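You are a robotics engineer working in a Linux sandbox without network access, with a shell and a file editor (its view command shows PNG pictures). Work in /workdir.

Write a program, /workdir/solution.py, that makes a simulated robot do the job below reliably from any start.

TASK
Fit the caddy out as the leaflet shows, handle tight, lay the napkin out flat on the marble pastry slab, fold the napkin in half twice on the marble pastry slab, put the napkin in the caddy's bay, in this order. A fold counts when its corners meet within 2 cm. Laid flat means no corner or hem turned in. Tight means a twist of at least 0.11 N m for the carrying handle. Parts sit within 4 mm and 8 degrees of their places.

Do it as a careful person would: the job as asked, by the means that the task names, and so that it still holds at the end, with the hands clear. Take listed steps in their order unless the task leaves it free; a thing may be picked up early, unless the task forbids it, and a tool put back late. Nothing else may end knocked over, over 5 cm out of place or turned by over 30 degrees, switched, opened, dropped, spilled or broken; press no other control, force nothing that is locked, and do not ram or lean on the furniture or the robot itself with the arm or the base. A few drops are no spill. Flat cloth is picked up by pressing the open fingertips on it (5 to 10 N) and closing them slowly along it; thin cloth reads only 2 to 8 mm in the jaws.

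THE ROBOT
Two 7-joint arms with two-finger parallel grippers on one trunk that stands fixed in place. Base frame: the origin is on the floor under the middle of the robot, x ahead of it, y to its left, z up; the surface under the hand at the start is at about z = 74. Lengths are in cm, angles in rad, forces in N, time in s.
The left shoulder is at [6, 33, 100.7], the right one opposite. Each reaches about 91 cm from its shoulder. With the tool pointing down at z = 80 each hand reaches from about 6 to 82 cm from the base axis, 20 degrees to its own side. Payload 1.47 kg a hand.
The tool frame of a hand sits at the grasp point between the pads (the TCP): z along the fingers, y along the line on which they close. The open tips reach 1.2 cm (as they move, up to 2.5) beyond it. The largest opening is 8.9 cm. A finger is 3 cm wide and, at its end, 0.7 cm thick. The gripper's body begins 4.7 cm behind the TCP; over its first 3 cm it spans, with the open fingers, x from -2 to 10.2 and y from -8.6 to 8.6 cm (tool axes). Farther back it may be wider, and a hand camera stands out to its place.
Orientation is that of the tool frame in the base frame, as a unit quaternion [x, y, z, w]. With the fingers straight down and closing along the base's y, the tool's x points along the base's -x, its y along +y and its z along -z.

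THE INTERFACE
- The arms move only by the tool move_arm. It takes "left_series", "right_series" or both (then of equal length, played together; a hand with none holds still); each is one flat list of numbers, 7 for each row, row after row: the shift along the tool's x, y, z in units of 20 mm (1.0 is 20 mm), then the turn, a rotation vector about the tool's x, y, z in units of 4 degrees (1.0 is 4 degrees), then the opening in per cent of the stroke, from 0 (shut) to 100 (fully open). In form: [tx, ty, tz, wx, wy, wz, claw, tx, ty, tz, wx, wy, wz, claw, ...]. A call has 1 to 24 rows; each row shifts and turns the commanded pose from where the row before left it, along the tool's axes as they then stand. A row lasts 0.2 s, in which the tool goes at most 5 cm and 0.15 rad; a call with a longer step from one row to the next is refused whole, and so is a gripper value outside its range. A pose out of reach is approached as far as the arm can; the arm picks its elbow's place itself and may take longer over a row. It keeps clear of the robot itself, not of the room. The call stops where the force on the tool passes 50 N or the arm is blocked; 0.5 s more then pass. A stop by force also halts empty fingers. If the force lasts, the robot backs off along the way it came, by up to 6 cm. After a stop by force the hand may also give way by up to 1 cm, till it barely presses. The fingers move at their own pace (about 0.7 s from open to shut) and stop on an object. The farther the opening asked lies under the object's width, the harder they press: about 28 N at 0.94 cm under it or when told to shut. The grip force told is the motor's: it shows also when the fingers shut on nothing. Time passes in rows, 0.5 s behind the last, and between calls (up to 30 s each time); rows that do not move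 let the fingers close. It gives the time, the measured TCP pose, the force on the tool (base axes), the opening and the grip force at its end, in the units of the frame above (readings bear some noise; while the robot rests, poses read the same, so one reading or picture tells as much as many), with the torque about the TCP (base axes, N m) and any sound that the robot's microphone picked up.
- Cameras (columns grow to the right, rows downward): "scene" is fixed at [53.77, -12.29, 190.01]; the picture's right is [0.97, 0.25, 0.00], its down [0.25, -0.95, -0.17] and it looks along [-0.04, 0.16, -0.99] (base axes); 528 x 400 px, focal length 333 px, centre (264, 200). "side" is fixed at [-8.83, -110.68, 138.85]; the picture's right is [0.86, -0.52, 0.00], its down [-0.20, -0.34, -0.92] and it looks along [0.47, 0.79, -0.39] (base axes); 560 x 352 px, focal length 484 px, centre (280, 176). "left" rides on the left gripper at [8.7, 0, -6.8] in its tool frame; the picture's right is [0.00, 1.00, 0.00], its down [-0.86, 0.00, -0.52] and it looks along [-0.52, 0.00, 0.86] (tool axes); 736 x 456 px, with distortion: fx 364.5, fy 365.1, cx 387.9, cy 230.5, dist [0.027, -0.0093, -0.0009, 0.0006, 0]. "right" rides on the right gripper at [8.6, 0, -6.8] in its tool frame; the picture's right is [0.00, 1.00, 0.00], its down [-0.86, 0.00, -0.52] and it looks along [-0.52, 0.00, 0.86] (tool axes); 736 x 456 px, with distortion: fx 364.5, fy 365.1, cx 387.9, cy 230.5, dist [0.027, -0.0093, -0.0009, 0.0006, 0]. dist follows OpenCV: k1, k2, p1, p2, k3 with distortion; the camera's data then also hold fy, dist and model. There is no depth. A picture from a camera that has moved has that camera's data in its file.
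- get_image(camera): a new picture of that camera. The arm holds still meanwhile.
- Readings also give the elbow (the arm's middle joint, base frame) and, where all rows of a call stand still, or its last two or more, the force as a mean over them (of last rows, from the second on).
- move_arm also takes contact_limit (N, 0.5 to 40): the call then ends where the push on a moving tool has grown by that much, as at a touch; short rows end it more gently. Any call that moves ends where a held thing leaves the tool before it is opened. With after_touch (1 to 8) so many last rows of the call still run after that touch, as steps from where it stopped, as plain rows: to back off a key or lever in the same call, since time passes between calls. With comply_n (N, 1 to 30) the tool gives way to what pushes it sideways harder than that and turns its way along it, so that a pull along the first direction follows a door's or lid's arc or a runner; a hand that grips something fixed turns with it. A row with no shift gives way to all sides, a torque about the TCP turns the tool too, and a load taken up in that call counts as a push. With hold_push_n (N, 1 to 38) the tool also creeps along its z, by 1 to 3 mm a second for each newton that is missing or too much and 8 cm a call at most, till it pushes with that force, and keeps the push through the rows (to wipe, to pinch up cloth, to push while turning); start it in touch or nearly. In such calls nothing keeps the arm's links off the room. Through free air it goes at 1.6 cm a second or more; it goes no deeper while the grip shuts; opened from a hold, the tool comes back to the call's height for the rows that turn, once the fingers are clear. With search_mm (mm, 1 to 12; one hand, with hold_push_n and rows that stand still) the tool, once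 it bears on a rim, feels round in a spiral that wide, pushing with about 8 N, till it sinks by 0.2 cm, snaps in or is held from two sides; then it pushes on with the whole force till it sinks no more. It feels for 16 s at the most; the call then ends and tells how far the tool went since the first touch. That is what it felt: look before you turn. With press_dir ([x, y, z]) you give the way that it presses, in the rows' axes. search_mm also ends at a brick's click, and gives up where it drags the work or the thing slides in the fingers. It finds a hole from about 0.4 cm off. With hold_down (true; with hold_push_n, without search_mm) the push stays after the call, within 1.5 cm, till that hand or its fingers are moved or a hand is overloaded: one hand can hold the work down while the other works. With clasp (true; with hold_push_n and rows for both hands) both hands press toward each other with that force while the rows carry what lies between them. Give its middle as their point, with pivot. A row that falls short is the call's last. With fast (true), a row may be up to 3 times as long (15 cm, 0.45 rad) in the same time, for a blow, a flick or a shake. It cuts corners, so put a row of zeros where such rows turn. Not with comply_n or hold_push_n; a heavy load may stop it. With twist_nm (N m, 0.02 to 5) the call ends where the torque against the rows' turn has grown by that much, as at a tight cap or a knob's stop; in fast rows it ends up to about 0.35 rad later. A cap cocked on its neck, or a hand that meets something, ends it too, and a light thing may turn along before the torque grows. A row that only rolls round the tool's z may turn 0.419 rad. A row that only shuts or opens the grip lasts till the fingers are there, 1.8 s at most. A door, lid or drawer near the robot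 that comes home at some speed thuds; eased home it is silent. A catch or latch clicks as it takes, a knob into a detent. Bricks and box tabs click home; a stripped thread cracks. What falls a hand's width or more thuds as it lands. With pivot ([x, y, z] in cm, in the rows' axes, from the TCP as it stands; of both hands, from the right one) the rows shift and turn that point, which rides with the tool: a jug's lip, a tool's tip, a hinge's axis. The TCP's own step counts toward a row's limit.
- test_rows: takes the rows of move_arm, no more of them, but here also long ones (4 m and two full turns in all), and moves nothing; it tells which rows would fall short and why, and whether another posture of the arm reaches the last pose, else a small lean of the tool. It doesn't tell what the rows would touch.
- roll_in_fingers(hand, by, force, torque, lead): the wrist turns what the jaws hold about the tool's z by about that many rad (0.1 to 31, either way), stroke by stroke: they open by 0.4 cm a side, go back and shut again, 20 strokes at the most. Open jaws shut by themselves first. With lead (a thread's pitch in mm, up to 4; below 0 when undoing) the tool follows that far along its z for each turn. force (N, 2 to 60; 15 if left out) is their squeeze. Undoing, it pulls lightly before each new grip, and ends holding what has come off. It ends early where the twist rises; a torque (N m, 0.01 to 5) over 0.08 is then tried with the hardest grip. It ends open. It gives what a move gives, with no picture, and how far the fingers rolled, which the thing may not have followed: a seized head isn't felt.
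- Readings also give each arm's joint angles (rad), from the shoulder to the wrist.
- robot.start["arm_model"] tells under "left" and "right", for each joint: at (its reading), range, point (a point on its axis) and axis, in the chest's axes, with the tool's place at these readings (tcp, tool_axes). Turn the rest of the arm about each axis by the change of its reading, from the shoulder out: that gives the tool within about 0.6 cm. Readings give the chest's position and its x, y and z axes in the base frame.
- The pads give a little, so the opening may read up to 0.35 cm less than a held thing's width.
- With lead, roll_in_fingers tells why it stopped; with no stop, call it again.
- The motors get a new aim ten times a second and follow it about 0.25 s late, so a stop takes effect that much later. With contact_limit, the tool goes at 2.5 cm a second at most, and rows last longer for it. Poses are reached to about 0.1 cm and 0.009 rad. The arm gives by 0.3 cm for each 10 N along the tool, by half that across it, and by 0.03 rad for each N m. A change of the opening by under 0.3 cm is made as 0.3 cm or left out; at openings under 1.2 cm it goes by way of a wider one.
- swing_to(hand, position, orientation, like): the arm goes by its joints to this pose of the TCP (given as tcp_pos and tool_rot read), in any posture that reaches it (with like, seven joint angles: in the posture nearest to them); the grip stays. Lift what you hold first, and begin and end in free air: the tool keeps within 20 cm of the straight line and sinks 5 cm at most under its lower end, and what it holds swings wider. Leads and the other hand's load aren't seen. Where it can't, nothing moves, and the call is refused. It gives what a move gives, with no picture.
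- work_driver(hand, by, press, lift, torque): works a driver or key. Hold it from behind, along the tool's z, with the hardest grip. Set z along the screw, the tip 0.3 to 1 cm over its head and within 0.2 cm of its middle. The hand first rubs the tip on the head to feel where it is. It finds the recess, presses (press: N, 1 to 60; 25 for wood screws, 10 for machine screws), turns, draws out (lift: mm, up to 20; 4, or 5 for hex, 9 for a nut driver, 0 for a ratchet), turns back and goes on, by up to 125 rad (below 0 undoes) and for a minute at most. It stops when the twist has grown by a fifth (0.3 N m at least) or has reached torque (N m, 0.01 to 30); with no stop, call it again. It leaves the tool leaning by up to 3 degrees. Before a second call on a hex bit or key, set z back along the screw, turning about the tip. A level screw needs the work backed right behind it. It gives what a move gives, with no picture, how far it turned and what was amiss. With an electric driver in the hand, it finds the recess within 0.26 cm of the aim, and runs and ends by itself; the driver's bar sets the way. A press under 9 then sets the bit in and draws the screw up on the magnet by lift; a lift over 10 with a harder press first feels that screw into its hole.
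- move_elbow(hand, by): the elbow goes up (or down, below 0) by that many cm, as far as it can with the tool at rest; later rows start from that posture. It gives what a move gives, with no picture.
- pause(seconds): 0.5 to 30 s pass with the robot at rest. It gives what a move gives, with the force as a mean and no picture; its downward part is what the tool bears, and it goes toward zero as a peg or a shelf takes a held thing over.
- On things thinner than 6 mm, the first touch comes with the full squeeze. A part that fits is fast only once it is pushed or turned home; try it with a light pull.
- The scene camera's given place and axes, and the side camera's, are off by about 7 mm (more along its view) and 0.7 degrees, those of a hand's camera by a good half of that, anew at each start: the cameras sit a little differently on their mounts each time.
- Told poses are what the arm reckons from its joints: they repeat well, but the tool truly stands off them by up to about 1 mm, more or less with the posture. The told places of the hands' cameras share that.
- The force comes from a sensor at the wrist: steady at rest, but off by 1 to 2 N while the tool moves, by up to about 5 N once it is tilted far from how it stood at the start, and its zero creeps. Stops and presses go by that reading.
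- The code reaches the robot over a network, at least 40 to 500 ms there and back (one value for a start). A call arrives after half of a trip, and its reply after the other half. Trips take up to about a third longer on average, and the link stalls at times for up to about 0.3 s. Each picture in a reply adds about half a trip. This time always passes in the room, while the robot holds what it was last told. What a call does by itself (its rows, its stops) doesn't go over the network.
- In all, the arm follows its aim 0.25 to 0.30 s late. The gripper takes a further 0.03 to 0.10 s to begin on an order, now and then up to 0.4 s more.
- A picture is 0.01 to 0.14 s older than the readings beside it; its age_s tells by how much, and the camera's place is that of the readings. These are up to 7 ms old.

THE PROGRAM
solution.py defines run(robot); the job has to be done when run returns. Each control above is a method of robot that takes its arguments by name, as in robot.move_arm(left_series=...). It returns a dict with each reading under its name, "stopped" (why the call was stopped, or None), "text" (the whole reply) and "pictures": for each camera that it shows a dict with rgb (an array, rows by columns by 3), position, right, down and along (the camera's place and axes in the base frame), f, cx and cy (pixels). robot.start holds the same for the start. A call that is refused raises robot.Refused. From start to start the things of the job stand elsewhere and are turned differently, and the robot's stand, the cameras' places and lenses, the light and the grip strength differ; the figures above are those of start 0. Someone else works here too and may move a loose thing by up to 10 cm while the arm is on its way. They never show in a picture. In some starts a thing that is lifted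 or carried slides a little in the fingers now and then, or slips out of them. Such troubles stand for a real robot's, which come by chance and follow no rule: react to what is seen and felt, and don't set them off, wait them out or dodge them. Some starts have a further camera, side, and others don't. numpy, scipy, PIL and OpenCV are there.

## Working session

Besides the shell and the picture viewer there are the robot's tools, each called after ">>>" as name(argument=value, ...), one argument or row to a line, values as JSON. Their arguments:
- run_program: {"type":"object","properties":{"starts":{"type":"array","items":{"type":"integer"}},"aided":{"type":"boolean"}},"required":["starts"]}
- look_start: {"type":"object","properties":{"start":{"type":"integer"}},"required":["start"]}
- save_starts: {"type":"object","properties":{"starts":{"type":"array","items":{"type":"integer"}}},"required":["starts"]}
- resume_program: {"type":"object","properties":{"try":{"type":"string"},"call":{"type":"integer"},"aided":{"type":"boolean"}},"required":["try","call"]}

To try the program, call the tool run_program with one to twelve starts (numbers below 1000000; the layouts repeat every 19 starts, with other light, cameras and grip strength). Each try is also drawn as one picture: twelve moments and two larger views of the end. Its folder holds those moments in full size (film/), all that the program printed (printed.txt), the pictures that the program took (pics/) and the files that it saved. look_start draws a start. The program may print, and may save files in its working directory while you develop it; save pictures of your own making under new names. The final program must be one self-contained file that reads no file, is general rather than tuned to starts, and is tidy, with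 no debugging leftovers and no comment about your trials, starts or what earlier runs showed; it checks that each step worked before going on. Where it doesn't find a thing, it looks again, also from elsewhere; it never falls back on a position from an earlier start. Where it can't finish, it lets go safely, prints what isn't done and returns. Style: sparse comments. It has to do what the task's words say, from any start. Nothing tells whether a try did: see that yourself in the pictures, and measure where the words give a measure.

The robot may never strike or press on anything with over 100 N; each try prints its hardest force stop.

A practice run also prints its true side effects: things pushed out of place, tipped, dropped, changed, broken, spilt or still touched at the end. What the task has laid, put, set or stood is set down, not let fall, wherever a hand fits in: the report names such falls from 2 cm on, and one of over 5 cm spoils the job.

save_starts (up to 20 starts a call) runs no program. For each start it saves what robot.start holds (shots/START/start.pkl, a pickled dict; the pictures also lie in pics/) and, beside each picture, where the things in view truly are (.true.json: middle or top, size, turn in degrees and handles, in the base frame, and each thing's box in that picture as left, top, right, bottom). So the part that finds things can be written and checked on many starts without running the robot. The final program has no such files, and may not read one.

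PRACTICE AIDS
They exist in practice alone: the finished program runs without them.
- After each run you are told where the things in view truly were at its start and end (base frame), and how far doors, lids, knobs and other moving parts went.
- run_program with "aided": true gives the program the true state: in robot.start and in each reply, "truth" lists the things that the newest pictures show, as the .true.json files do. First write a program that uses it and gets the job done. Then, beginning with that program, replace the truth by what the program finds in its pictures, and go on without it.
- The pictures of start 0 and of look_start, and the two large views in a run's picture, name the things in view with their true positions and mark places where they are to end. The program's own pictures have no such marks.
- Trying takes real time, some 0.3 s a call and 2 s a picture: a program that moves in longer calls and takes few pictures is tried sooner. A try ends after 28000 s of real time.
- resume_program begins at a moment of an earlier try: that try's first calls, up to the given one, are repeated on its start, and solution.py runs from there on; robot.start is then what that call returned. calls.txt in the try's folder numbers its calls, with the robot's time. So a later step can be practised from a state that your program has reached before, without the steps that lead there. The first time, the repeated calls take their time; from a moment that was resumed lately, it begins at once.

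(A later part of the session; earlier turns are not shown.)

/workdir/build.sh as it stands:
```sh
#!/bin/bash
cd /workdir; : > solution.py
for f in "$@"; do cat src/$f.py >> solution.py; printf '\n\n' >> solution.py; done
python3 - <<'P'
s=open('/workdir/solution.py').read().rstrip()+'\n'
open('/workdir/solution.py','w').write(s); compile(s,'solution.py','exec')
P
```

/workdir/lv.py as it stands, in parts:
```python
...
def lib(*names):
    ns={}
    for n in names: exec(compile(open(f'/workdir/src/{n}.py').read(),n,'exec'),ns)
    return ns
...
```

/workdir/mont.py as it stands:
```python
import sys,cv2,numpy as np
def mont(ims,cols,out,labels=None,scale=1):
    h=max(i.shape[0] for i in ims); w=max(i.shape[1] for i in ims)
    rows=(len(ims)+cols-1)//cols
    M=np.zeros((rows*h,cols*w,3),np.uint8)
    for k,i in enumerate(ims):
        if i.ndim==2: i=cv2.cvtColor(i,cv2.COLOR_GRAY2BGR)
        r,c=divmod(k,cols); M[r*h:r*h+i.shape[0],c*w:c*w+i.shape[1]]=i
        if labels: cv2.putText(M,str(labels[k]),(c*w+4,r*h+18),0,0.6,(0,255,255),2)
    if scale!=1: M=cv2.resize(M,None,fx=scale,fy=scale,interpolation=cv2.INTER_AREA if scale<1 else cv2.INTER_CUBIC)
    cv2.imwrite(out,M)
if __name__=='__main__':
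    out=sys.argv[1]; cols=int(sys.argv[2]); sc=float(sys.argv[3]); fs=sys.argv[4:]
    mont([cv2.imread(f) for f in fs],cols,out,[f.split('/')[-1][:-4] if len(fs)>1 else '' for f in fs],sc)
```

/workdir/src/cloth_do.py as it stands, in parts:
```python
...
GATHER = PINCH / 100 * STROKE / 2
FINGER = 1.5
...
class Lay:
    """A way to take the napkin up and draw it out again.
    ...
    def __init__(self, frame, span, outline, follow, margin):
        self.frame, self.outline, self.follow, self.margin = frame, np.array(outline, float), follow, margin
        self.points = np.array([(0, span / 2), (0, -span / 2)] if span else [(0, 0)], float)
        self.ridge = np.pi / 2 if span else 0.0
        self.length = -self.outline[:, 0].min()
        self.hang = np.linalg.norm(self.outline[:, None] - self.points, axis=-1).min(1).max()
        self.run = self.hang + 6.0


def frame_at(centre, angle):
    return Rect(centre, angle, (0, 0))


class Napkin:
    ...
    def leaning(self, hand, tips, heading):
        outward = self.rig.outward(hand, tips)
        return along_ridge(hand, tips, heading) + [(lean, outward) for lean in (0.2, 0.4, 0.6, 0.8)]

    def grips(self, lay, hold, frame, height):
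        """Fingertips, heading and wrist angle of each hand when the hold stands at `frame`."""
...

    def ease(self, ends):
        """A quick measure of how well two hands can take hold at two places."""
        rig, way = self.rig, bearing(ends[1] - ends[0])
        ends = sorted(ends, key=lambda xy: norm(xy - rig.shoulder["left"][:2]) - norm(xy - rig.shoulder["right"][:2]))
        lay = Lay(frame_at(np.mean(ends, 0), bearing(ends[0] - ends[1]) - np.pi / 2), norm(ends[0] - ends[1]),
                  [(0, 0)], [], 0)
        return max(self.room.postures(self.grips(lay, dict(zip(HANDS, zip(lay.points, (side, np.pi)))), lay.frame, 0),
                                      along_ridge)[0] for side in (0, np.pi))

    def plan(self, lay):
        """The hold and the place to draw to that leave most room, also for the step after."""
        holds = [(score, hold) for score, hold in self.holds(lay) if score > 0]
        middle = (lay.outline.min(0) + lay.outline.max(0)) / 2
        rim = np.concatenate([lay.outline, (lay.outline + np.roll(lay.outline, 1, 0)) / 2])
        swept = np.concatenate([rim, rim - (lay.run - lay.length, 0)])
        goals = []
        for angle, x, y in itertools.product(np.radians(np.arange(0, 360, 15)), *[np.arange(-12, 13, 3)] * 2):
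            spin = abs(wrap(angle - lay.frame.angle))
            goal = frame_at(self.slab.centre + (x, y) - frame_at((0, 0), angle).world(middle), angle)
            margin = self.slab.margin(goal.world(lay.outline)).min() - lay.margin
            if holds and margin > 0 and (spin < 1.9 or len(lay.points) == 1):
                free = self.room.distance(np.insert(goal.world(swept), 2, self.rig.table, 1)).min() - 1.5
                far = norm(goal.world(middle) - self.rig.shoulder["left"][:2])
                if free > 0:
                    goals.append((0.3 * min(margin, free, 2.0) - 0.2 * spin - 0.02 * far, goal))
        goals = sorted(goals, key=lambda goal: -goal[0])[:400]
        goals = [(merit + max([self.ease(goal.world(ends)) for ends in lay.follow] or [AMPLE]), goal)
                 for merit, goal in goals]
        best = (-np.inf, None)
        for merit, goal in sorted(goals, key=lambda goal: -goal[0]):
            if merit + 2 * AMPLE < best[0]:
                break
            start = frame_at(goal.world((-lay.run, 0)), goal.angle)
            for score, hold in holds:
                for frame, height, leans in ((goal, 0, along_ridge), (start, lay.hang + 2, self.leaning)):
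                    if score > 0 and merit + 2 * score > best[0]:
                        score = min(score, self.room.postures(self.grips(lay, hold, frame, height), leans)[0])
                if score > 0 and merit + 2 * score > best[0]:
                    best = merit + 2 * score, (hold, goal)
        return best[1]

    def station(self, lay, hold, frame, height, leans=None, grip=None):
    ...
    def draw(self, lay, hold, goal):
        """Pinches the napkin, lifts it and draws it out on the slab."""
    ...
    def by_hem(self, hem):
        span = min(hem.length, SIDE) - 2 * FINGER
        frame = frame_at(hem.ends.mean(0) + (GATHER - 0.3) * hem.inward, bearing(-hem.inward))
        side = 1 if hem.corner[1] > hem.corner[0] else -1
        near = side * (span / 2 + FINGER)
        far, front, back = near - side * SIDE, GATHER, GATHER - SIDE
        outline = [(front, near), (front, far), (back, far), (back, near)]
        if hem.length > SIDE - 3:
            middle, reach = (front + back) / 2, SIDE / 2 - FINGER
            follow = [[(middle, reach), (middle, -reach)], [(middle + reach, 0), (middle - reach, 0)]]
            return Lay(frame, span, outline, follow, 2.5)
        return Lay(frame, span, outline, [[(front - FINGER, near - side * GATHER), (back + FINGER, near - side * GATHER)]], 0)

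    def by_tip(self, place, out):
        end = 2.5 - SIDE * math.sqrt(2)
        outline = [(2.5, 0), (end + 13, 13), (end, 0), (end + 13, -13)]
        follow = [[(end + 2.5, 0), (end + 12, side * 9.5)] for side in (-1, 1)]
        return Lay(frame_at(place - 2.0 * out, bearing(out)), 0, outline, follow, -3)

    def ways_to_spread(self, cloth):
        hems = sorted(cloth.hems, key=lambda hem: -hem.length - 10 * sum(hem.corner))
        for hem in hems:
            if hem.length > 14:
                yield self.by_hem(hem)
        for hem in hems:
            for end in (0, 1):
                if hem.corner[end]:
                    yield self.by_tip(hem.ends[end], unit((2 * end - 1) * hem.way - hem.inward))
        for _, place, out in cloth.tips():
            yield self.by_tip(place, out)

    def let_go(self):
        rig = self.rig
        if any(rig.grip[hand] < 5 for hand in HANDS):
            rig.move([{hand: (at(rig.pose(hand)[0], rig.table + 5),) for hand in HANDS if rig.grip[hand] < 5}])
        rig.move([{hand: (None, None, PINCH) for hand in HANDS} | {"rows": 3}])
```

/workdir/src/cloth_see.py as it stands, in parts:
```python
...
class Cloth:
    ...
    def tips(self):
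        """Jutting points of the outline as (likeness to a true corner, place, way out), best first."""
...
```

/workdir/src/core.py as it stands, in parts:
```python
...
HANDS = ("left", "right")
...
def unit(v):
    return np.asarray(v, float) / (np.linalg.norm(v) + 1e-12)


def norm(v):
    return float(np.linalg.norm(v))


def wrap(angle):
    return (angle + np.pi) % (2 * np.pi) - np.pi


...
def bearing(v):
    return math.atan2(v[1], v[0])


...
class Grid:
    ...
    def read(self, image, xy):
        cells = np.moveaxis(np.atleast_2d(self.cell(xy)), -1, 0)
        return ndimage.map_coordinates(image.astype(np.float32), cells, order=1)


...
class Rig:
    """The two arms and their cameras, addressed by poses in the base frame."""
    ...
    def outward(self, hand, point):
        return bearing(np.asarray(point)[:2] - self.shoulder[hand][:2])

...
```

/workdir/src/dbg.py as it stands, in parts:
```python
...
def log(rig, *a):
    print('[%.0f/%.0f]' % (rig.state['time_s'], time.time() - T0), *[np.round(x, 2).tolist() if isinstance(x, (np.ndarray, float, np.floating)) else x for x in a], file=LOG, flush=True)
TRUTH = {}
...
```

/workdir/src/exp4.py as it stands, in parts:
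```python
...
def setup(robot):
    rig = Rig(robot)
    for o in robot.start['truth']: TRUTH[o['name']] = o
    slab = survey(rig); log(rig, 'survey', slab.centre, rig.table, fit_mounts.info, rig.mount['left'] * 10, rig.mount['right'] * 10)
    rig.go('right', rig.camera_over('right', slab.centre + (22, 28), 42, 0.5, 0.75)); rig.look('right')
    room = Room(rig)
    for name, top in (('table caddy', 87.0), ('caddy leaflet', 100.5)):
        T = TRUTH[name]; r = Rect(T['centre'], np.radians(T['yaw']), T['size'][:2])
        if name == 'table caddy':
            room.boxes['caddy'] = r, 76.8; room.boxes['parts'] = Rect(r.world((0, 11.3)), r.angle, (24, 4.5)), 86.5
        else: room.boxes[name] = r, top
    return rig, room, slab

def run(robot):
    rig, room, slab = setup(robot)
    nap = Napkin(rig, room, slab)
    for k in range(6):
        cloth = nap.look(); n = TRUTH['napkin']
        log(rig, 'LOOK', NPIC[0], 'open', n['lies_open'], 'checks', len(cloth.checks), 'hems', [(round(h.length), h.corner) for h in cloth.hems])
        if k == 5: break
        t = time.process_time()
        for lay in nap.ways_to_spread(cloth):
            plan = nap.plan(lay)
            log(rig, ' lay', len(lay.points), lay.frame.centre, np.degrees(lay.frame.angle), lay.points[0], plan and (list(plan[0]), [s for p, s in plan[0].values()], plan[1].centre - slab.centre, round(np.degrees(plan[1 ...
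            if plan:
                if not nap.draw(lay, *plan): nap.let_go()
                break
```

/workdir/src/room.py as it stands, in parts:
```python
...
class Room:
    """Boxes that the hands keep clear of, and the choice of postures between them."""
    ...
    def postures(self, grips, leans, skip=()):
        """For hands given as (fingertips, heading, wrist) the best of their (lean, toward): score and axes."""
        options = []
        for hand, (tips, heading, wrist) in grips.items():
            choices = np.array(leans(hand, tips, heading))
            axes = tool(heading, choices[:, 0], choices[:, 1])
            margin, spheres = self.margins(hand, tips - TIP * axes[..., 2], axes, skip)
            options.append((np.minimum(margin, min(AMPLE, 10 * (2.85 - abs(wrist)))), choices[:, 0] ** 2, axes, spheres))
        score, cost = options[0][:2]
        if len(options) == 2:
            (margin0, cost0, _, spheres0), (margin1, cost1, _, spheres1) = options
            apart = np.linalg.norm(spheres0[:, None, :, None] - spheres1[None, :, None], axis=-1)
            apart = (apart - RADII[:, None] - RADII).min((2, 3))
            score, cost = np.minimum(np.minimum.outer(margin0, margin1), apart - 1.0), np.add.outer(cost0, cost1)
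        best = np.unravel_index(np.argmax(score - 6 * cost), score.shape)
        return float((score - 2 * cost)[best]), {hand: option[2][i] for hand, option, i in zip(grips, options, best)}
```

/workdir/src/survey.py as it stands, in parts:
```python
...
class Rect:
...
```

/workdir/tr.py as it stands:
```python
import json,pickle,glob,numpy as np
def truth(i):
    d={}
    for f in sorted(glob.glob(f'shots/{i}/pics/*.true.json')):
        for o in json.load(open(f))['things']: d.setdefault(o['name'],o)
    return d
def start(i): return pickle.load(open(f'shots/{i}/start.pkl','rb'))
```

```bash
cd /workdir && python3 - <<'E'
s=open('src/cloth_do.py').read()
a=s.index('    def ease(self'); b=s.index('    def plan(self')
s=s[:a]+'''    def ease(self, left, right):
        """How well the hands can take hold at two places, and then draw toward the robot."""
        rig = self.rig
        lay = Lay(frame_at((left + right) / 2, bearing(left - right) - np.pi / 2), norm(left - right), [(0, 0)], [], 0)
        holds = [dict(zip(HANDS, zip(lay.points, sides))) for sides in ((0, np.pi), (np.pi, np.pi), (0, 0))]
        spin = abs(wrap(lay.frame.angle - np.mean([rig.outward(hand, left) for hand in HANDS])))
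        return max(self.room.postures(self.grips(lay, hold, lay.frame, 0), along_ridge)[0]
                   for hold in holds) - 3 * max(spin - 0.9, 0) ** 2

'''+s[b:]
s=s.replace("self.ease(goal.world(ends))","self.ease(*goal.world(ends))")
s=s.replace("(0.2, 0.4, 0.6, 0.8)]","(0.2, 0.4, 0.6, 0.8, 1.0, 1.2)]").replace("self.hang + 6.0","self.hang + 5.0")
s=s.replace('''            return Lay(frame, span, outline, follow, 2.5)
        return Lay(frame, span, outline, [[(front - FINGER, near - side * GATHER), (back + FINGER, near - side * GATHER)]], 0)''',
'''            return Lay(frame, span, outline, follow + [ends[::-1] for ends in follow], 2.0)
        beside = [(front - FINGER, near - side * GATHER), (back + FINGER, near - side * GATHER)]
        return Lay(frame, span, outline, [beside[::side]], -1.0)''')
s=s.replace("follow = [[(end + 2.5, 0), (end + 12, side * 9.5)] for side in (-1, 1)]","follow = [[(end + 12, 9.5), (end + 2.5, 0)], [(end + 2.5, 0), (end + 12, -9.5)]]")
s=s.replace("(spin < 1.9 or","(spin < 2.2 or")
s=s.replace("return best[1]\n","self.info = best[0]\n        return best[1]\n")
s=s.replace("    def ways_to_spread(",'''    def by_middle(self, shape, quarter):
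        """Taking a flat shape up along its middle line, so that it is drawn out folded in half."""
        frame = frame_at(shape.centre, shape.angle + quarter * np.pi / 2)
        length, width = np.roll(shape.size, quarter) / 2
        front, back = GATHER, GATHER - length
        outline = [(front, width), (front, -width), (back, -width), (back, width)]
        ends = [(front - FINGER, 0), (back + FINGER, 0)]
        return Lay(frame, 2 * (width - FINGER), outline, [ends, ends[::-1]] if width > 10 else [], 2.0)

    def ways_to_spread(''')
open('src/cloth_do.py','w').write(s)
s=open('src/room.py').read()
s=s.replace("best = np.unravel_index(np.argmax(score - 6 * cost), score.shape)\n        return float((score - 2 * cost)[best])","best = np.unravel_index(np.argmax(score - 2 * cost + 4 * np.minimum(score, 1)), score.shape)\n        return float(score[best] - 0.5 * cost[best])")
open('src/room.py','w').write(s)
E
cat > t4.py <<'E'
from lv import *
from tr import *
import time,random
ns=lib('core','cloth_see','survey','room','cloth_do'); globals().update(ns)
np.set_printoptions(precision=0,suppress=True,linewidth=200)
LEAF={0:(80.1,14.1,-89),3:(83.5,3.3,-93),4:(80.9,13.2,-88),5:(89.8,21.5,-83),17:(74.1,31,-104),18:(84.9,26.5,-105)}
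class R: pass
def world(s):
    r=R(); r.start=start(s); rig=Rig(r); room=Room(rig); t=truth(s)
    T=t['table caddy']; c=Rect(T['centre'],np.radians(T['yaw']),T['size'][:2]); room.boxes['caddy']=c,76.8; room.boxes['parts']=Rect(c.world((0,11.3)),c.angle,(24,4.5)),86.5
    slab=Rect(t['marble pastry slab']['top'],0,SLAB)
    L=(*t['caddy leaflet']['centre'][:2],t['caddy leaflet']['yaw']) if 'caddy leaflet' in t else LEAF.get(s,(*(slab.centre+(27,35)),-90))
    l=Rect(L[:2],np.radians(L[2]),(42,19.3))
    for k in range(3): room.boxes[f'l{k}']=Rect(l.world((0,(k-1)*6.43)),l.angle,(42,6.43)),74+(k+1)*8.85
    return Napkin(rig,room,slab),t
def show(nap,lay,plan,tag):
    print('  ',tag,round(np.degrees(lay.frame.angle)),'pinch',round(nap.holds(lay)[0][0],1),plan and (''.join(h[0] for h in plan[0]),[round(s) for p,s in plan[0].values()],plan[1].centre-nap.slab.centre,round(np.degrees(plan[1].angle)),round(nap.info,1)))
if __name__=='__main__':
  for s in map(int,sys.argv[1:]):
    nap,t=world(s); print(s,nap.slab.centre); t0=time.time()
    own=np.array(t['napkin']['own_corners'])[:,:2]; q=own[np.argmax(own[:,0]-.3*own[:,1])]
    lay=nap.by_tip(q,unit(q-t['napkin']['centre'][:2])); plan=nap.plan(lay); show(nap,lay,plan,'tip')
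    if not plan: continue
    g=plan[1]; e=lay.outline[2]
    for ends,corner in (([e+(13,13),e],[0,1]),([e,e+(13,-13)],[1,0])):
        h=Hem(*g.world(ends)); h.corner=corner; lay=nap.by_hem(h); plan=nap.plan(lay); show(nap,lay,plan,'part')
        if not plan: continue
        o=plan[1].world(lay.outline); h=Hem(o[0],o[3])
        if (o.mean(0)-o[0])@h.inward<0: h=Hem(o[3],o[0])
        h.corner=[1,1]; lay=nap.by_hem(h); plan=nap.plan(lay); show(nap,lay,plan,'  full')
        if not plan: continue
        shape=Rect(plan[1].world(lay.outline.mean(0)),plan[1].angle,(30,30))
        for qs in (range(4),(1,3)):
            best=None
            for q in qs:
                lay=nap.by_middle(shape,q); plan=nap.plan(lay)
                if plan and (best is None or nap.info>best[0]): best=nap.info,lay,plan
            if not best: print('     no fold'); break
            nap.info,lay,plan=best; show(nap,lay,plan,'    fold'); shape=Rect(plan[1].world(lay.outline.mean(0)),plan[1].angle,(15,30))
    print(round(time.time()-t0))
E
python3 t4.py 3 15 9 & python3 t4.py 5 16 11 > v/o.txt; wait; cat v/o.txt
```

```text
3 [ 54. -30.]
   tip -5 pinch 3.0 ('r', [0], array([16.,  0.]), 0, np.float64(8.0))
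   part 135 pinch 3.0 ('rl', [0, 0], array([-22.,  -3.]), 180, np.float64(-4.9))
     full -90 pinch -2.7 None
   part -135 pinch 2.9 ('rl', [0, 0], array([-20.,  -1.]), 195, np.float64(6.8))
     full 105 pinch 3.0 ('rl', [3, 0], array([-13.,  -3.]), 195, np.float64(7.1))
       fold 195 pinch 3.0 ('rl', [0, 0], array([-4., -2.]), 255, np.float64(7.6))
       fold 345 pinch 3.0 ('lr', [0, 3], array([-4.,  2.]), 345, np.float64(8.1))
7
15 [ 60. -24.]
   tip -25 pinch 2.9 ('r', [0], array([15.,  8.]), 15, np.float64(7.8))
   part 150 pinch 3.0 ('rl', [3, 3], array([-15.,  16.]), 90, np.float64(1.9))
     full -180 pinch 2.5 ('rl', [0, 0], array([-16.,   0.]), 180, np.float64(7.0))
       fold 180 pinch 3.0 ('rl', [0, 0], array([-4., -5.]), 255, np.float64(7.3))
       fold 345 pinch 2.7 ('lr', [0, 3], array([-7.,  9.]), 0, np.float64(7.7))
   part -120 pinch 2.9 ('rl', [0, 0], array([-20.,  -1.]), 195, np.float64(6.4))
     full 105 pinch 3.0 ('rl', [3, 0], array([-16.,   0.]), 180, np.float64(7.0))
       fold 180 pinch 3.0 ('rl', [0, 0], array([-4., -5.]), 255, np.float64(7.3))
       fold 345 pinch 2.7 ('lr', [0, 3], array([-7.,  9.]), 0, np.float64(7.7))
17
9 [ 44. -24.]
   tip -19 pinch 3.0 ('r', [0], array([15., -5.]), 345, np.float64(8.1))
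   part 120 pinch 2.4 ('rl', [3, 3], array([-15.,  10.]), 90, np.float64(5.5))
     full -180 pinch 3.0 ('rl', [0, 0], array([-19.,   0.]), 180, np.float64(7.6))
       fold 270 pinch 2.9 ('rl', [0, 0], array([-4., -5.]), 255, np.float64(8.0))
       fold 525 pinch 3.0 ('rl', [0, 3], array([-14.,   7.]), 165, np.float64(8.4))
   part -150 pinch 3.0 ('rl', [0, 0], array([-19.,  -0.]), 180, np.float64(7.2))
     full 90 pinch 3.0 ('rl', [3, 0], array([-19.,   0.]), 180, np.float64(7.3))
       fold 270 pinch 2.9 ('rl', [0, 0], array([-4., -5.]), 255, np.float64(8.0))
       fold 525 pinch 3.0 ('rl', [0, 3], array([-14.,   7.]), 165, np.float64(8.4))
12
5 [ 60. -20.]
   tip -10 pinch -2.3 None
16 [ 44. -30.]
   tip -6 pinch 3.0 ('r', [0], array([19.,  0.]), 0, np.float64(8.1))
   part 135 pinch 3.0 ('rl', [3, 3], array([-15.,  16.]), 90, np.float64(6.1))
     full -180 pinch 3.0 ('rl', [0, 0], array([-16.,  -3.]), 180, np.float64(7.7))
       fold 270 pinch 2.9 ('rl', [0, 0], array([-3.,  1.]), 270, np.float64(8.0))
       fold 360 pinch 3.0 ('lr', [0, 3], array([-4.,  8.]), 345, np.float64(8.3))
   part -135 pinch 2.9 ('rl', [0, 0], array([-17.,  -1.]), 210, np.float64(7.7))
     full 120 pinch 3.0 ('rl', [3, 0], array([-16.,  -3.]), 180, np.float64(7.5))
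       fold 270 pinch 2.9 ('rl', [0, 0], array([-3.,  1.]), 270, np.float64(8.0))
       fold 360 pinch 3.0 ('lr', [0, 3], array([-4.,  8.]), 345, np.float64(8.3))
17
11 [ 54. -30.]
   tip -48 pinch 3.0 ('r', [0], array([ 10., -10.]), 315, np.float64(8.1))
   part 90 pinch 2.9 ('rl', [3, 3], array([-15.,  19.]), 90, np.float64(3.9))
     full 180 pinch 3.0 ('rl', [0, 0], array([-19.,   3.]), 180, np.float64(7.3))
       fold 270 pinch 2.9 ('rl', [0, 0], array([-4., -2.]), 255, np.float64(7.8))
       fold 345 pinch 3.0 ('lr', [0, 3], array([-4.,  8.]), 345, np.float64(8.2))
   part 180 pinch 3.0 ('rl', [0, 0], array([-17.,  -1.]), 210, np.float64(7.1))
     full 120 pinch 3.0 ('rl', [3, 0], array([-19.,   3.]), 180, np.float64(7.1))
       fold 270 pinch 2.9 ('rl', [0, 0], array([-4., -2.]), 255, np.float64(7.8))
       fold 345 pinch 3.0 ('lr', [0, 3], array([-4.,  8.]), 345, np.float64(8.2))
18
```

```bash
cd /workdir && python3 - <<'E'
s=open('src/cloth_do.py').read()
s=s.replace("best = (-np.inf, None)","best = (-np.inf,)").replace("best = merit + 2 * score, (hold, goal)","best = merit + 2 * score, lay, hold, goal").replace("        self.info = best[0]\n        return best[1]\n","        return best\n")
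a=s.index("    def ways_to_spread("); b=s.index("    def let_go(")
s=s[:a]+'''    def choose(self, options):
        """The best of the (worth, lay) options that can be done, as (lay, hold, goal)."""
        best = (-np.inf,)
        for worth, lay in sorted(options, key=lambda option: -option[0]):
            if worth + 3 * AMPLE - 1 > best[0]:
                merit, *plan = self.plan(lay)
                best = max(best, (merit + worth, *plan), key=lambda choice: choice[0])
        return best[1:]

    def ways_to_spread(self, cloth):
        for hem in cloth.hems:
            if hem.length > 14:
                yield 0.5 * hem.length + 5 * sum(hem.corner), self.by_hem(hem)
            for end in (0, 1):
                if hem.corner[end]:
                    yield 4 + hem.corner[end], self.by_tip(hem.ends[end], unit((2 * end - 1) * hem.way - hem.inward))
        for likeness, place, out in cloth.tips():
            yield 3 * likeness + 0.3 * (norm(place - cloth.centre) - 20), self.by_tip(place, out)

'''+s[b:]
open('src/cloth_do.py','w').write(s)
s=open('src/exp4.py').read()
a=s.index("        for lay in nap.ways_to"); 
s=s[:a]+'''        plan = nap.choose(nap.ways_to_spread(cloth))
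        if not plan: log(rig, 'no plan'); break
        lay, hold, goal = plan
        log(rig, ' lay', len(lay.points), lay.frame.centre, round(np.degrees(lay.frame.angle)), lay.points[0], list(hold), [s for p, s in hold.values()], goal.centre - slab.centre, round(np.degrees(goal.angle)), time.process_time() - t)
        if not nap.draw(*plan): nap.let_go()
'''
s=s.replace("        if name == 'table caddy':","        if name == 'caddy leaflet':\n            for k in range(3): room.boxes[k] = Rect(r.world((0, (k - 1) * 6.43)), r.angle, (42, 6.43)), 74 + (k + 1) * 8.85\n        if name == 'table caddy':").replace("        else: room.boxes[name] = r, top\n","")
s=s.replace("        T = TRUTH[name];","        T = TRUTH.get(name, dict(centre=slab.centre + (27, 35), yaw=-90, size=(42, 19.3)));")
open('src/exp4.py','w').write(s)
E
./build.sh core cloth_see survey room cloth_do dbg exp4
```

```text
(no output)
```

>>> run_program(
  starts=[0,2,3,5,8,9,10,11,13,15,16,17],
  aided=true,
)

```text
start 0: the program ran to its end; ended at 246 s after 104 calls; force stops 0; side effects: none; picture: runs/007_start0/film.png
truly, at the start (base frame, cm): table caddy middle [49.7, 17.4, 75.9], turned -173.0 degrees; salt shaker middle [47.1, 45.4, 78.3], turned 26.0 degrees; pepper shaker middle [29.7, 27.0, 78.3], turned -6.0 degrees; toothpick holder middle [54.3, 36.6, 78.1], turned -55.0 degrees; mustard pot middle [40.3, 42.1, 77.1], turned 21.0 degrees; mustard pot lid middle [48.0, 36.5, 76.3], turned -90.0 degrees; carrying handle middle [54.0, 42.7, 81.1], turned -90.0 degrees; napkin middle [59.7, -26.4, 75.8], its own corners [[60.0, -35.2, 74.1], [51.9, -27.5, 74.2], [65.6, -15.0, 74.1], [74.9, -27.7, 74.1]], 31% lying open; marble pastry slab top [49.5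, -19.5, 74.0], turned 90.0 degrees; caddy's bay top [49.3, 20.3, 75.6], turned -173.0 degrees; small maple board middle [43.5, 25.5, 74.5], turned -90.0 degrees; handle block middle [54.0, 42.7, 75.8], turned -90.0 degrees
truly, at the end (base frame, cm): table caddy middle [49.7, 17.4, 75.9], turned -173.0 degrees; salt shaker middle [47.1, 45.4, 78.3], turned 26.0 degrees; pepper shaker middle [29.7, 27.0, 78.3], turned -6.0 degrees; toothpick holder middle [54.3, 36.6, 78.1], turned -55.0 degrees; mustard pot middle [40.3, 42.1, 77.1], turned 21.0 degrees; mustard pot lid middle [48.0, 36.5, 76.3], turned -90.0 degrees; carrying handle middle [54.0, 42.7, 81.1], turned -90.0 degrees; napkin middle [45.9, -16.2, 74.9], its own corners [[33.3, -17.1, 74.1], [42.1, -23.2, 74.1], [60.4, -0.6, 74.1], [45.2, -21.4, 74.1]], 30% lying open; marble pastry slab top [49.5, -19.5, 74.0], turned 90.0 degrees; caddy's bay top [49.3, 20.3, 75.6], turned -173.0 degrees; handle block middle [54.0, 42.7, 75.8], turned -90.0 degrees; small maple board middle [43.5, 25.5, 74.5], turned -90.0 degrees

start 2: the program ran to its end; ended at 221 s after 86 calls; force stops 0; side effects: none; picture: runs/007_start2/film.png
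truly, at the start (base frame, cm): table caddy middle [38.6, 17.5, 75.9], turned -87.0 degrees; salt shaker middle [24.8, 35.7, 78.3], turned 18.0 degrees; pepper shaker middle [26.4, 41.9, 78.3], turned -87.0 degrees; toothpick holder middle [34.2, 35.3, 78.1], turned -87.0 degrees; mustard pot middle [36.2, 44.1, 77.1], turned 36.0 degrees; mustard pot lid middle [49.3, 35.9, 76.3], turned -53.0 degrees; carrying handle middle [47.9, 42.6, 81.1], turned -87.0 degrees; napkin middle [60.8, -27.5, 75.7], its own corners [[59.4, -35.6, 74.1], [52.7, -26.3, 74.2], [69.6, -19.2, 74.1], [72.1, -32.3, 74.1]], 26% lying open; marble pastry slab top [44.5, -19.5, 74.0], turned 90.0 degrees; caddy's bay top [35.7, 17.3, 75.6], turned -87.0 degrees; small maple board middle [38.2, 25.0, 74.5], turned -87.0 degrees; handle block middle [47.9, 42.6, 75.8], turned -87.0 degrees; caddy leaflet middle [73.3, 16.3, 87.3], turned -105.0 degrees
truly, at the end (base frame, cm): table caddy middle [38.6, 17.5, 75.9], turned -87.0 degrees; salt shaker middle [24.8, 35.7, 78.3], turned 18.0 degrees; pepper shaker middle [26.4, 41.9, 78.3], turned -87.0 degrees; toothpick holder middle [34.2, 35.3, 78.1], turned -87.0 degrees; mustard pot middle [36.2, 44.1, 77.1], turned 36.0 degrees; mustard pot lid middle [49.3, 35.9, 76.3], turned -53.0 degrees; carrying handle middle [47.9, 42.6, 81.1], turned -87.0 degrees; napkin middle [36.3, -23.8, 75.2], its own corners [[45.3, -44.8, 74.1], [36.4, -21.7, 74.1], [22.6, -8.3, 74.1], [40.6, -23.2, 74.1]], 35% lying open; marble pastry slab top [44.5, -19.5, 74.0], turned 90.0 degrees; caddy's bay top [35.7, 17.3, 75.6], turned -87.0 degrees; handle block middle [47.9, 42.6, 75.8], turned -87.0 degrees; small maple board middle [38.2, 25.0, 74.5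], turned -87.0 degrees

start 3: the program ran to its end; ended at 205 s after 87 calls; force stops 0; side effects: none; picture: runs/007_start3/film.png
truly, at the start (base frame, cm): table caddy middle [44.6, 7.5, 75.9], turned -173.0 degrees; salt shaker middle [35.9, 26.7, 78.3], turned -89.0 degrees; pepper shaker middle [37.4, 34.9, 78.3], turned -154.0 degrees; toothpick holder middle [43.4, 26.8, 78.1], turned -89.0 degrees; mustard pot middle [46.6, 35.6, 77.1], turned -142.0 degrees; mustard pot lid middle [51.4, 27.4, 76.3], turned -89.0 degrees; carrying handle middle [57.3, 33.7, 81.1], turned -89.0 degrees; napkin middle [66.4, -34.7, 75.9], its own corners [[65.9, -43.1, 74.1], [58.6, -34.5, 74.2], [72.8, -24.7, 74.1], [80.9, -35.9, 74.1]], 26% lying open; marble pastry slab top [54.5, -29.5, 74.0], turned 90.0 degrees; caddy's bay top [44.2, 10.4, 75.6], turned -173.0 degrees; small maple board middle [47.1, 16.4, 74.5], turned -89.0 degrees; handle block middle [57.3, 33.7, 75.8], turned -89.0 degrees
truly, at the end (base frame, cm): table caddy middle [44.6, 7.5, 75.9], turned -173.0 degrees; salt shaker middle [35.9, 26.7, 78.3], turned -89.0 degrees; pepper shaker middle [37.4, 34.9, 78.3], turned -154.0 degrees; toothpick holder middle [43.4, 26.8, 78.1], turned -89.0 degrees; mustard pot middle [46.6, 35.6, 77.1], turned -142.0 degrees; mustard pot lid middle [51.4, 27.4, 76.3], turned -89.0 degrees; carrying handle middle [57.3, 33.7, 81.1], turned -89.0 degrees; napkin middle [47.8, -33.1, 75.0], its own corners [[43.1, -30.6, 74.1], [32.6, -17.9, 75.0], [46.4, -33.2, 74.7], [59.1, -49.3, 74.9]], 50% lying open; marble pastry slab top [54.5, -29.5, 74.0], turned 90.0 degrees; caddy's bay top [44.2, 10.4, 75.6], turned -173.0 degrees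; handle block middle [57.3, 33.7, 75.8], turned -89.0 degrees; small maple board middle [47.1, 16.4, 74.5], turned -89.0 degrees

start 5: the program ran to its end; ended at 227 s after 91 calls; force stops 0; side effects: none; picture: runs/007_start5/film.png
truly, at the start (base frame, cm): table caddy middle [55.6, 19.9, 75.9], turned -91.0 degrees; salt shaker middle [42.5, 36.0, 78.3], turned -90.0 degrees; pepper shaker middle [45.7, 41.5, 78.3], turned 80.0 degrees; toothpick holder middle [50.0, 36.0, 78.1], turned -90.0 degrees; mustard pot middle [57.2, 44.9, 77.1], turned -38.0 degrees; mustard pot lid middle [58.0, 36.5, 76.3], turned -90.0 degrees; carrying handle middle [64.0, 42.7, 81.1], turned -90.0 degrees; napkin middle [74.3, -15.8, 75.9], its own corners [[73.8, -24.8, 74.1], [66.3, -15.8, 74.1], [81.8, -6.1, 74.1], [89.2, -18.3, 74.1]], 30% lying open; marble pastry slab top [59.5, -19.5, 74.0], turned 90.0 degrees; caddy's bay top [52.7, 19.9, 75.6], turned -91.0 degrees; small maple board middle [53.5, 25.5, 74.5], turned -90.0 degrees
truly, at the end (base frame, cm): table caddy middle [55.6, 19.9, 75.9], turned -91.0 degrees; salt shaker middle [42.5, 36.0, 78.3], turned -90.0 degrees; pepper shaker middle [45.7, 41.5, 78.3], turned 80.0 degrees; toothpick holder middle [50.0, 36.0, 78.1], turned -90.0 degrees; mustard pot middle [57.2, 44.9, 77.1], turned -38.0 degrees; mustard pot lid middle [58.0, 36.5, 76.3], turned -90.0 degrees; carrying handle middle [64.0, 42.7, 81.1], turned -90.0 degrees; napkin middle [50.7, -17.2, 74.9], its own corners [[59.7, -28.2, 74.1], [45.8, -21.1, 74.3], [33.7, -7.9, 74.8], [46.7, -17.2, 74.1]], 34% lying open; marble pastry slab top [59.5, -19.5, 74.0], turned 90.0 degrees; caddy's bay top [52.7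, 19.9, 75.6], turned -91.0 degrees; small maple board middle [53.5, 25.5, 74.5], turned -90.0 degrees; handle block middle [64.0, 42.7, 75.8], turned -90.0 degrees

start 8: the program ran to its end; ended at 239 s after 89 calls; force stops 0; side effects: none; picture: runs/007_start8/film.png
truly, at the start (base frame, cm): table caddy middle [48.4, 14.5, 75.9], turned -90.0 degrees; salt shaker middle [34.9, 33.4, 78.3], turned 70.0 degrees; pepper shaker middle [35.2, 39.0, 78.3], turned -15.0 degrees; toothpick holder middle [44.8, 32.5, 78.1], turned -90.0 degrees; mustard pot middle [49.6, 41.0, 77.1], turned 70.0 degrees; mustard pot lid middle [52.8, 33.1, 76.3], turned -90.0 degrees; carrying handle middle [58.8, 39.3, 81.1], turned -90.0 degrees; napkin middle [73.9, -25.0, 75.8], its own corners [[74.3, -32.3, 74.1], [66.1, -25.9, 74.2], [80.7, -14.0, 74.1], [88.1, -28.7, 74.1]], 31% lying open; marble pastry slab top [54.5, -24.5, 74.0], turned 90.0 degrees; caddy's bay top [45.5, 14.5, 75.6], turned -90.0 degrees; small maple board middle [48.4, 22.0, 74.5], turned -90.0 degrees; handle block middle [58.8, 39.3, 75.8], turned -90.0 degrees; caddy leaflet middle [78.2, 26.8, 87.3], turned -84.0 degrees
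truly, at the end (base frame, cm): table caddy middle [48.4, 14.5, 75.9], turned -90.0 degrees; salt shaker middle [34.9, 33.4, 78.3], turned 70.0 degrees; pepper shaker middle [35.2, 39.0, 78.3], turned -15.0 degrees; toothpick holder middle [44.8, 32.5, 78.1], turned -90.0 degrees; mustard pot middle [49.6, 41.0, 77.1], turned 70.0 degrees; mustard pot lid middle [52.8, 33.1, 76.3], turned -90.0 degrees; carrying handle middle [58.8, 39.3, 81.1], turned -90.0 degrees; napkin middle [50.2, -22.1, 74.3], its own corners [[36.1, -5.5, 74.3], [64.6, -7.3, 74.1], [67.0, -38.6, 74.1], [34.8, -37.9, 74.3]], 90% lying open; marble pastry slab top [54.5, -24.5, 74.0], turned 90.0 degrees; caddy's bay top [45.5, 14.5, 75.6], turned -90.0 degrees; handle block middle [58.8, 39.3, 75.8], turned -90.0 degrees; small maple board middle [48.4, 22.0, 74.5], turned -90.0 degrees

start 9: the program ran to its end; ended at 220 s after 87 calls; force stops 2, the hardest at 50 N; side effects: none; picture: runs/007_start9/film.png
truly, at the start (base frame, cm): table caddy middle [35.1, 9.3, 75.9], turned 0.0 degrees; salt shaker middle [25.7, 36.2, 78.3], turned -76.0 degrees; pepper shaker middle [42.1, 40.8, 78.3], turned 6.0 degrees; toothpick holder middle [34.5, 30.5, 78.1], turned 94.0 degrees; mustard pot middle [35.6, 40.7, 77.1], turned -106.0 degrees; mustard pot lid middle [45.7, 31.7, 76.3], turned 170.0 degrees; carrying handle middle [47.3, 38.5, 81.1], turned -92.0 degrees; napkin middle [63.8, -27.5, 76.0], its own corners [[59.7, -34.3, 74.1], [55.5, -25.1, 74.1], [72.1, -19.6, 74.1], [77.9, -32.3, 74.1]], 27% lying open; marble pastry slab top [44.5, -24.5, 74.0], turned 90.0 degrees; caddy's bay top [35.2, 6.4, 75.6], turned 0.0 degrees; small maple board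 middle [36.3, 21.6, 74.5], turned -92.0 degrees; caddy leaflet middle [69.4, 9.3, 87.3], turned -88.0 degrees; handle block middle [47.3, 38.5, 75.8], turned -92.0 degrees
truly, at the end (base frame, cm): table caddy middle [35.1, 9.3, 75.9], turned 0.0 degrees; salt shaker middle [25.7, 36.2, 78.3], turned -76.0 degrees; pepper shaker middle [42.1, 40.8, 78.3], turned 6.0 degrees; toothpick holder middle [34.5, 30.5, 78.1], turned 94.0 degrees; mustard pot middle [35.6, 40.7, 77.1], turned -106.0 degrees; mustard pot lid middle [45.7, 31.7, 76.3], turned 170.0 degrees; carrying handle middle [47.3, 38.5, 81.1], turned -92.0 degrees; napkin middle [39.1, -25.1, 74.8], its own corners [[51.0, -42.8, 74.1], [37.8, -29.5, 74.1], [22.4, -13.9, 74.9], [36.6, -23.0, 74.1]], 42% lying open; marble pastry slab top [44.5, -24.5, 74.0], turned 90.0 degrees; caddy's bay top [35.2, 6.4, 75.6], turned 0.0 degrees; handle block middle [47.3, 38.5, 75.8], turned -92.0 degrees; small maple board middle [36.3, 21.6, 74.5], turned -92.0 degrees

start 10: the program crashed; ended at 156 s after 71 calls; force stops 0; side effects: supper napkin on the floor; picture: runs/007_start10/film.png
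truly, at the start (base frame, cm): table caddy middle [44.9, 5.1, 75.9], turned 20.0 degrees; salt shaker middle [31.3, 25.6, 78.3], turned -162.0 degrees; pepper shaker middle [57.3, 27.7, 78.3], turned -134.0 degrees; toothpick holder middle [41.1, 28.5, 78.1], turned -86.0 degrees; mustard pot middle [32.0, 35.7, 77.1], turned 109.0 degrees; mustard pot lid middle [49.0, 29.6, 76.3], turned -86.0 degrees; carrying handle middle [54.6, 36.3, 81.1], turned -86.0 degrees; napkin middle [57.7, -35.4, 76.2], its own corners [[54.6, -42.1, 74.1], [51.0, -31.8, 74.1], [68.0, -31.4, 74.1], [69.6, -43.5, 74.1]], 27% lying open; marble pastry slab top [49.5, -29.5, 74.0], turned 90.0 degrees; caddy's bay top [45.9, 2.3, 75.6], turned 20.0 degrees; small maple board middle [45.4, 18.3, 74.5], turned -86.0 degrees; handle block middle [54.6, 36.3, 75.8], turned -86.0 degrees
truly, at the end (base frame, cm): table caddy middle [44.9, 5.1, 75.9], turned 20.0 degrees; salt shaker middle [31.3, 25.6, 78.3], turned -162.0 degrees; pepper shaker middle [57.3, 27.7, 78.3], turned -134.0 degrees; toothpick holder middle [41.1, 28.5, 78.1], turned -86.0 degrees; mustard pot middle [32.0, 35.7, 77.1], turned 109.0 degrees; mustard pot lid middle [49.0, 29.6, 76.3], turned -86.0 degrees; carrying handle middle [54.6, 36.3, 81.1], turned -86.0 degrees; napkin middle [20.7, -46.1, 1.3], its own corners [[18.4, -43.1, 0.7], [29.7, -59.7, 0.6], [20.8, -29.5, 0.4], [8.3, -40.0, 0.1]], 33% lying open; marble pastry slab top [49.5, -29.5, 74.0], turned 90.0 degrees; caddy's bay top [45.9, 2.3, 75.6], turned 20.0 degrees; handle block middle [54.6, 36.3, 75.8], turned -86.0 degrees; small maple board middle [45.4, 18.3, 74.5], turned -86.0 degrees
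Traceback (most recent call last):
  File "solution.py", line 955, in run
    cloth = nap.look(); n = TRUTH['napkin']
  File "solution.py", line 705, in look
    raise Failed("the napkin could not be found")
<run_path>.Failed: the napkin could not be found

start 11: the program crashed; ended at 178 s after 83 calls; force stops 0; side effects: none; picture: runs/007_start11/film.png
truly, at the start (base frame, cm): table caddy middle [48.3, 10.1, 75.9], turned -94.0 degrees; salt shaker middle [35.5, 30.5, 78.3], turned -22.0 degrees; pepper shaker middle [40.8, 35.9, 78.3], turned -22.0 degrees; toothpick holder middle [46.0, 28.3, 78.1], turned -94.0 degrees; mustard pot middle [49.4, 36.4, 77.1], turned 69.0 degrees; mustard pot lid middle [54.0, 28.2, 76.3], turned -94.0 degrees; carrying handle middle [60.4, 34.0, 81.1], turned -94.0 degrees; napkin middle [64.8, -32.9, 76.1], its own corners [[60.6, -39.6, 74.1], [58.1, -28.6, 74.2], [75.2, -28.1, 74.1], [74.3, -43.3, 74.1]], 26% lying open; marble pastry slab top [54.5, -29.5, 74.0], turned 90.0 degrees; caddy's bay top [45.4, 10.2, 75.6], turned -94.0 degrees; small maple board middle [48.8, 17.5, 74.5], turned -94.0 degrees; handle block middle [60.4, 34.0, 75.8], turned -94.0 degrees
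truly, at the end (base frame, cm): table caddy middle [48.3, 10.1, 75.9], turned -94.0 degrees; salt shaker middle [35.5, 30.5, 78.3], turned -22.0 degrees; pepper shaker middle [40.8, 35.9, 78.3], turned -22.0 degrees; toothpick holder middle [46.0, 28.3, 78.1], turned -94.0 degrees; mustard pot middle [49.4, 36.4, 77.1], turned 69.0 degrees; mustard pot lid middle [54.0, 28.2, 76.3], turned -94.0 degrees; carrying handle middle [60.4, 34.0, 81.1], turned -94.0 degrees; napkin middle [51.7, -27.9, 74.7], its own corners [[47.6, -33.8, 74.1], [30.3, -23.2, 74.2], [60.2, -11.2, 74.1], [73.0, -30.6, 74.7]], 66% lying open; marble pastry slab top [54.5, -29.5, 74.0], turned 90.0 degrees; caddy's bay top [45.4, 10.2, 75.6], turned -94.0 degrees; handle block middle [60.4, 34.0, 75.8], turned -94.0 degrees; small maple board middle [48.8, 17.5, 74.5], turned -94.0 degrees
Traceback (most recent call last):
  File "solution.py", line 955, in run
    cloth = nap.look(); n = TRUTH['napkin']
  File "solution.py", line 705, in look
    raise Failed("the napkin could not be found")
<run_path>.Failed: the napkin could not be found

start 13: the program ran to its end; ended at 241 s after 98 calls; force stops 0; side effects: none; picture: runs/007_start13/film.png
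truly, at the start (base frame, cm): table caddy middle [38.2, 18.2, 75.9], turned -92.0 degrees; salt shaker middle [27.1, 38.0, 78.3], turned -102.0 degrees; pepper shaker middle [29.9, 45.7, 78.3], turned -101.0 degrees; toothpick holder middle [34.4, 34.3, 78.1], turned -14.0 degrees; mustard pot middle [42.8, 45.9, 77.1], turned -163.0 degrees; mustard pot lid middle [43.1, 36.6, 76.3], turned -92.0 degrees; carrying handle middle [49.3, 42.7, 81.1], turned -92.0 degrees; napkin middle [59.8, -32.1, 75.9], its own corners [[57.9, -40.1, 74.1], [50.7, -32.3, 74.1], [65.8, -21.3, 74.1], [75.0, -34.1, 74.1]], 28% lying open; marble pastry slab top [44.5, -19.5, 74.0], turned 90.0 degrees; caddy's bay top [35.3, 18.3, 75.6], turned -92.0 degrees; small maple board middle [38.4, 25.7, 74.5], turned -92.0 degrees; handle block middle [49.3, 42.7, 75.8], turned -92.0 degrees
truly, at the end (base frame, cm): table caddy middle [38.2, 18.2, 75.9], turned -92.0 degrees; salt shaker middle [27.1, 38.0, 78.3], turned -102.0 degrees; pepper shaker middle [29.9, 45.7, 78.3], turned -101.0 degrees; toothpick holder middle [34.4, 34.3, 78.1], turned -14.0 degrees; mustard pot middle [42.8, 45.9, 77.1], turned -163.0 degrees; mustard pot lid middle [43.1, 36.6, 76.3], turned -92.0 degrees; carrying handle middle [49.3, 42.7, 81.1], turned -92.0 degrees; napkin middle [39.6, -26.6, 75.6], its own corners [[36.2, -30.5, 74.1], [41.9, -33.4, 74.8], [32.1, -25.4, 75.4], [37.1, -10.8, 74.1]], 28% lying open; marble pastry slab top [44.5, -19.5, 74.0], turned 90.0 degrees; caddy's bay top [35.3, 18.3, 75.6], turned -92.0 degrees; handle block middle [49.3, 42.7, 75.8], turned -92.0 degrees; small maple board middle [38.4, 25.7, 74.5], turned -92.0 degrees

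start 15: the program ran to its end; ended at 249 s after 98 calls; force stops 0; side effects: none; picture: runs/007_start15/film.png
truly, at the start (base frame, cm): table caddy middle [53.6, 9.5, 75.9], turned 94.0 degrees; salt shaker middle [47.3, 39.7, 78.3], turned -95.0 degrees; pepper shaker middle [66.3, 31.5, 78.3], turned 93.0 degrees; toothpick holder middle [53.0, 27.4, 78.1], turned 171.0 degrees; mustard pot middle [54.8, 40.1, 77.1], turned -76.0 degrees; mustard pot lid middle [58.0, 32.4, 76.3], turned -89.0 degrees; carrying handle middle [63.8, 38.7, 81.1], turned -89.0 degrees; napkin middle [72.0, -31.6, 76.1], its own corners [[70.2, -39.1, 74.1], [64.5, -30.5, 74.2], [80.4, -25.0, 74.1], [83.6, -37.1, 74.1]], 27% lying open; marble pastry slab top [59.5, -24.5, 74.0], turned 90.0 degrees; caddy's bay top [56.4, 9.6, 75.6], turned 94.0 degrees; small maple board middle [53.8, 21.3, 74.5], turned -89.0 degrees; handle block middle [63.8, 38.7, 75.8], turned -89.0 degrees; caddy leaflet middle [83.3, 23.7, 87.3], turned -96.0 degrees
truly, at the end (base frame, cm): table caddy middle [53.6, 9.5, 75.9], turned 94.0 degrees; salt shaker middle [47.3, 39.7, 78.3], turned -95.0 degrees; pepper shaker middle [66.3, 31.5, 78.3], turned 93.0 degrees; toothpick holder middle [53.0, 27.4, 78.1], turned 171.0 degrees; mustard pot middle [54.8, 40.1, 77.1], turned -76.0 degrees; mustard pot lid middle [58.0, 32.4, 76.3], turned -89.0 degrees; carrying handle middle [63.8, 38.7, 81.1], turned -89.0 degrees; napkin middle [56.3, -24.8, 74.1], its own corners [[41.8, -7.1, 74.1], [73.5, -9.6, 74.1], [71.9, -42.7, 74.1], [39.6, -40.1, 74.1]], 96% lying open; marble pastry slab top [59.5, -24.5, 74.0], turned 90.0 degrees; caddy's bay top [56.4, 9.6, 75.6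], turned 94.0 degrees; handle block middle [63.8, 38.7, 75.8], turned -89.0 degrees; small maple board middle [53.8, 21.3, 74.5], turned -89.0 degrees

start 16: the program ran to its end; ended at 227 s after 91 calls; force stops 1, the hardest at 68 N; side effects: none; picture: runs/007_start16/film.png
truly, at the start (base frame, cm): table caddy middle [40.4, 9.4, 75.9], turned -81.0 degrees; salt shaker middle [40.2, 35.6, 78.3], turned -103.0 degrees; pepper shaker middle [24.0, 28.4, 78.3], turned -59.0 degrees; toothpick holder middle [34.1, 26.6, 78.1], turned -81.0 degrees; mustard pot middle [32.1, 35.7, 77.1], turned 132.0 degrees; mustard pot lid middle [40.1, 28.1, 76.3], turned 27.0 degrees; carrying handle middle [46.9, 35.5, 81.1], turned -81.0 degrees; napkin middle [60.4, -38.0, 75.9], its own corners [[58.6, -47.1, 74.1], [52.5, -35.7, 74.1], [67.3, -26.0, 74.1], [75.4, -39.7, 74.1]], 29% lying open; marble pastry slab top [44.5, -29.5, 74.0], turned 90.0 degrees; caddy's bay top [37.5, 9.0, 75.6], turned -81.0 degrees; small maple board middle [39.2, 16.8, 74.5], turned -81.0 degrees; handle block middle [46.9, 35.5, 75.8], turned -81.0 degrees; caddy leaflet middle [72.5, 6.1, 87.3], turned -94.0 degrees
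truly, at the end (base frame, cm): table caddy middle [40.4, 9.4, 75.9], turned -81.0 degrees; salt shaker middle [40.2, 35.6, 78.3], turned -103.0 degrees; pepper shaker middle [24.0, 28.4, 78.3], turned -59.0 degrees; toothpick holder middle [34.1, 26.6, 78.1], turned -81.0 degrees; mustard pot middle [32.1, 35.7, 77.1], turned 132.0 degrees; mustard pot lid middle [40.1, 28.1, 76.3], turned 27.0 degrees; carrying handle middle [46.9, 35.5, 81.1], turned -81.0 degrees; napkin middle [40.1, -21.4, 74.7], its own corners [[58.9, -25.8, 74.2], [31.1, -35.9, 74.1], [23.2, -10.0, 74.1], [40.1, -8.2, 74.5]], 66% lying open; marble pastry slab top [44.5, -29.5, 74.0], turned 90.0 degrees; caddy's bay top [37.5, 9.0, 75.6], turned -81.0 degrees; handle block middle [46.9, 35.5, 75.8], turned -81.0 degrees; small maple board middle [39.2, 16.8, 74.5], turned -81.0 degrees

start 17: the program ran to its end; ended at 231 s after 89 calls; force stops 0; side effects: none; picture: runs/007_start17/film.png
truly, at the start (base frame, cm): table caddy middle [39.2, 23.1, 75.9], turned -87.0 degrees; salt shaker middle [25.7, 41.8, 78.3], turned 148.0 degrees; pepper shaker middle [26.8, 47.5, 78.3], turned -87.0 degrees; toothpick holder middle [48.7, 41.2, 78.1], turned -33.0 degrees; mustard pot middle [41.5, 50.8, 77.1], turned 110.0 degrees; mustard pot lid middle [34.0, 41.1, 76.3], turned 124.0 degrees; carrying handle middle [48.3, 48.4, 81.1], turned -87.0 degrees; napkin middle [59.1, -23.6, 75.9], its own corners [[55.8, -31.0, 74.1], [51.7, -20.7, 74.2], [68.5, -17.6, 74.1], [69.9, -32.3, 74.1]], 28% lying open; marble pastry slab top [44.5, -14.5, 74.0], turned 90.0 degrees; caddy's bay top [36.3, 23.0, 75.6], turned -87.0 degrees
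truly, at the end (base frame, cm): table caddy middle [39.2, 23.1, 75.9], turned -87.0 degrees; salt shaker middle [25.7, 41.8, 78.3], turned 148.0 degrees; pepper shaker middle [26.8, 47.5, 78.3], turned -87.0 degrees; toothpick holder middle [48.7, 41.2, 78.1], turned -33.0 degrees; mustard pot middle [41.5, 50.8, 77.1], turned 110.0 degrees; mustard pot lid middle [34.0, 41.1, 76.3], turned 124.0 degrees; carrying handle middle [48.3, 48.4, 81.1], turned -87.0 degrees; napkin middle [33.6, -12.4, 75.6], its own corners [[26.5, -20.2, 74.1], [32.9, -20.1, 75.1], [40.7, 6.8, 74.1], [40.5, -20.8, 74.3]], 27% lying open; marble pastry slab top [44.5, -14.5, 74.0], turned 90.0 degrees; caddy's bay top [36.3, 23.0, 75.6], turned -87.0 degrees; handle block middle [48.3, 48.4, 75.8], turned -87.0 degrees; small maple board middle [38.8, 30.6, 74.5], turned -87.0 degrees; caddy leaflet middle [74.1, 31.0, 87.3], turned -104.0 degrees
```

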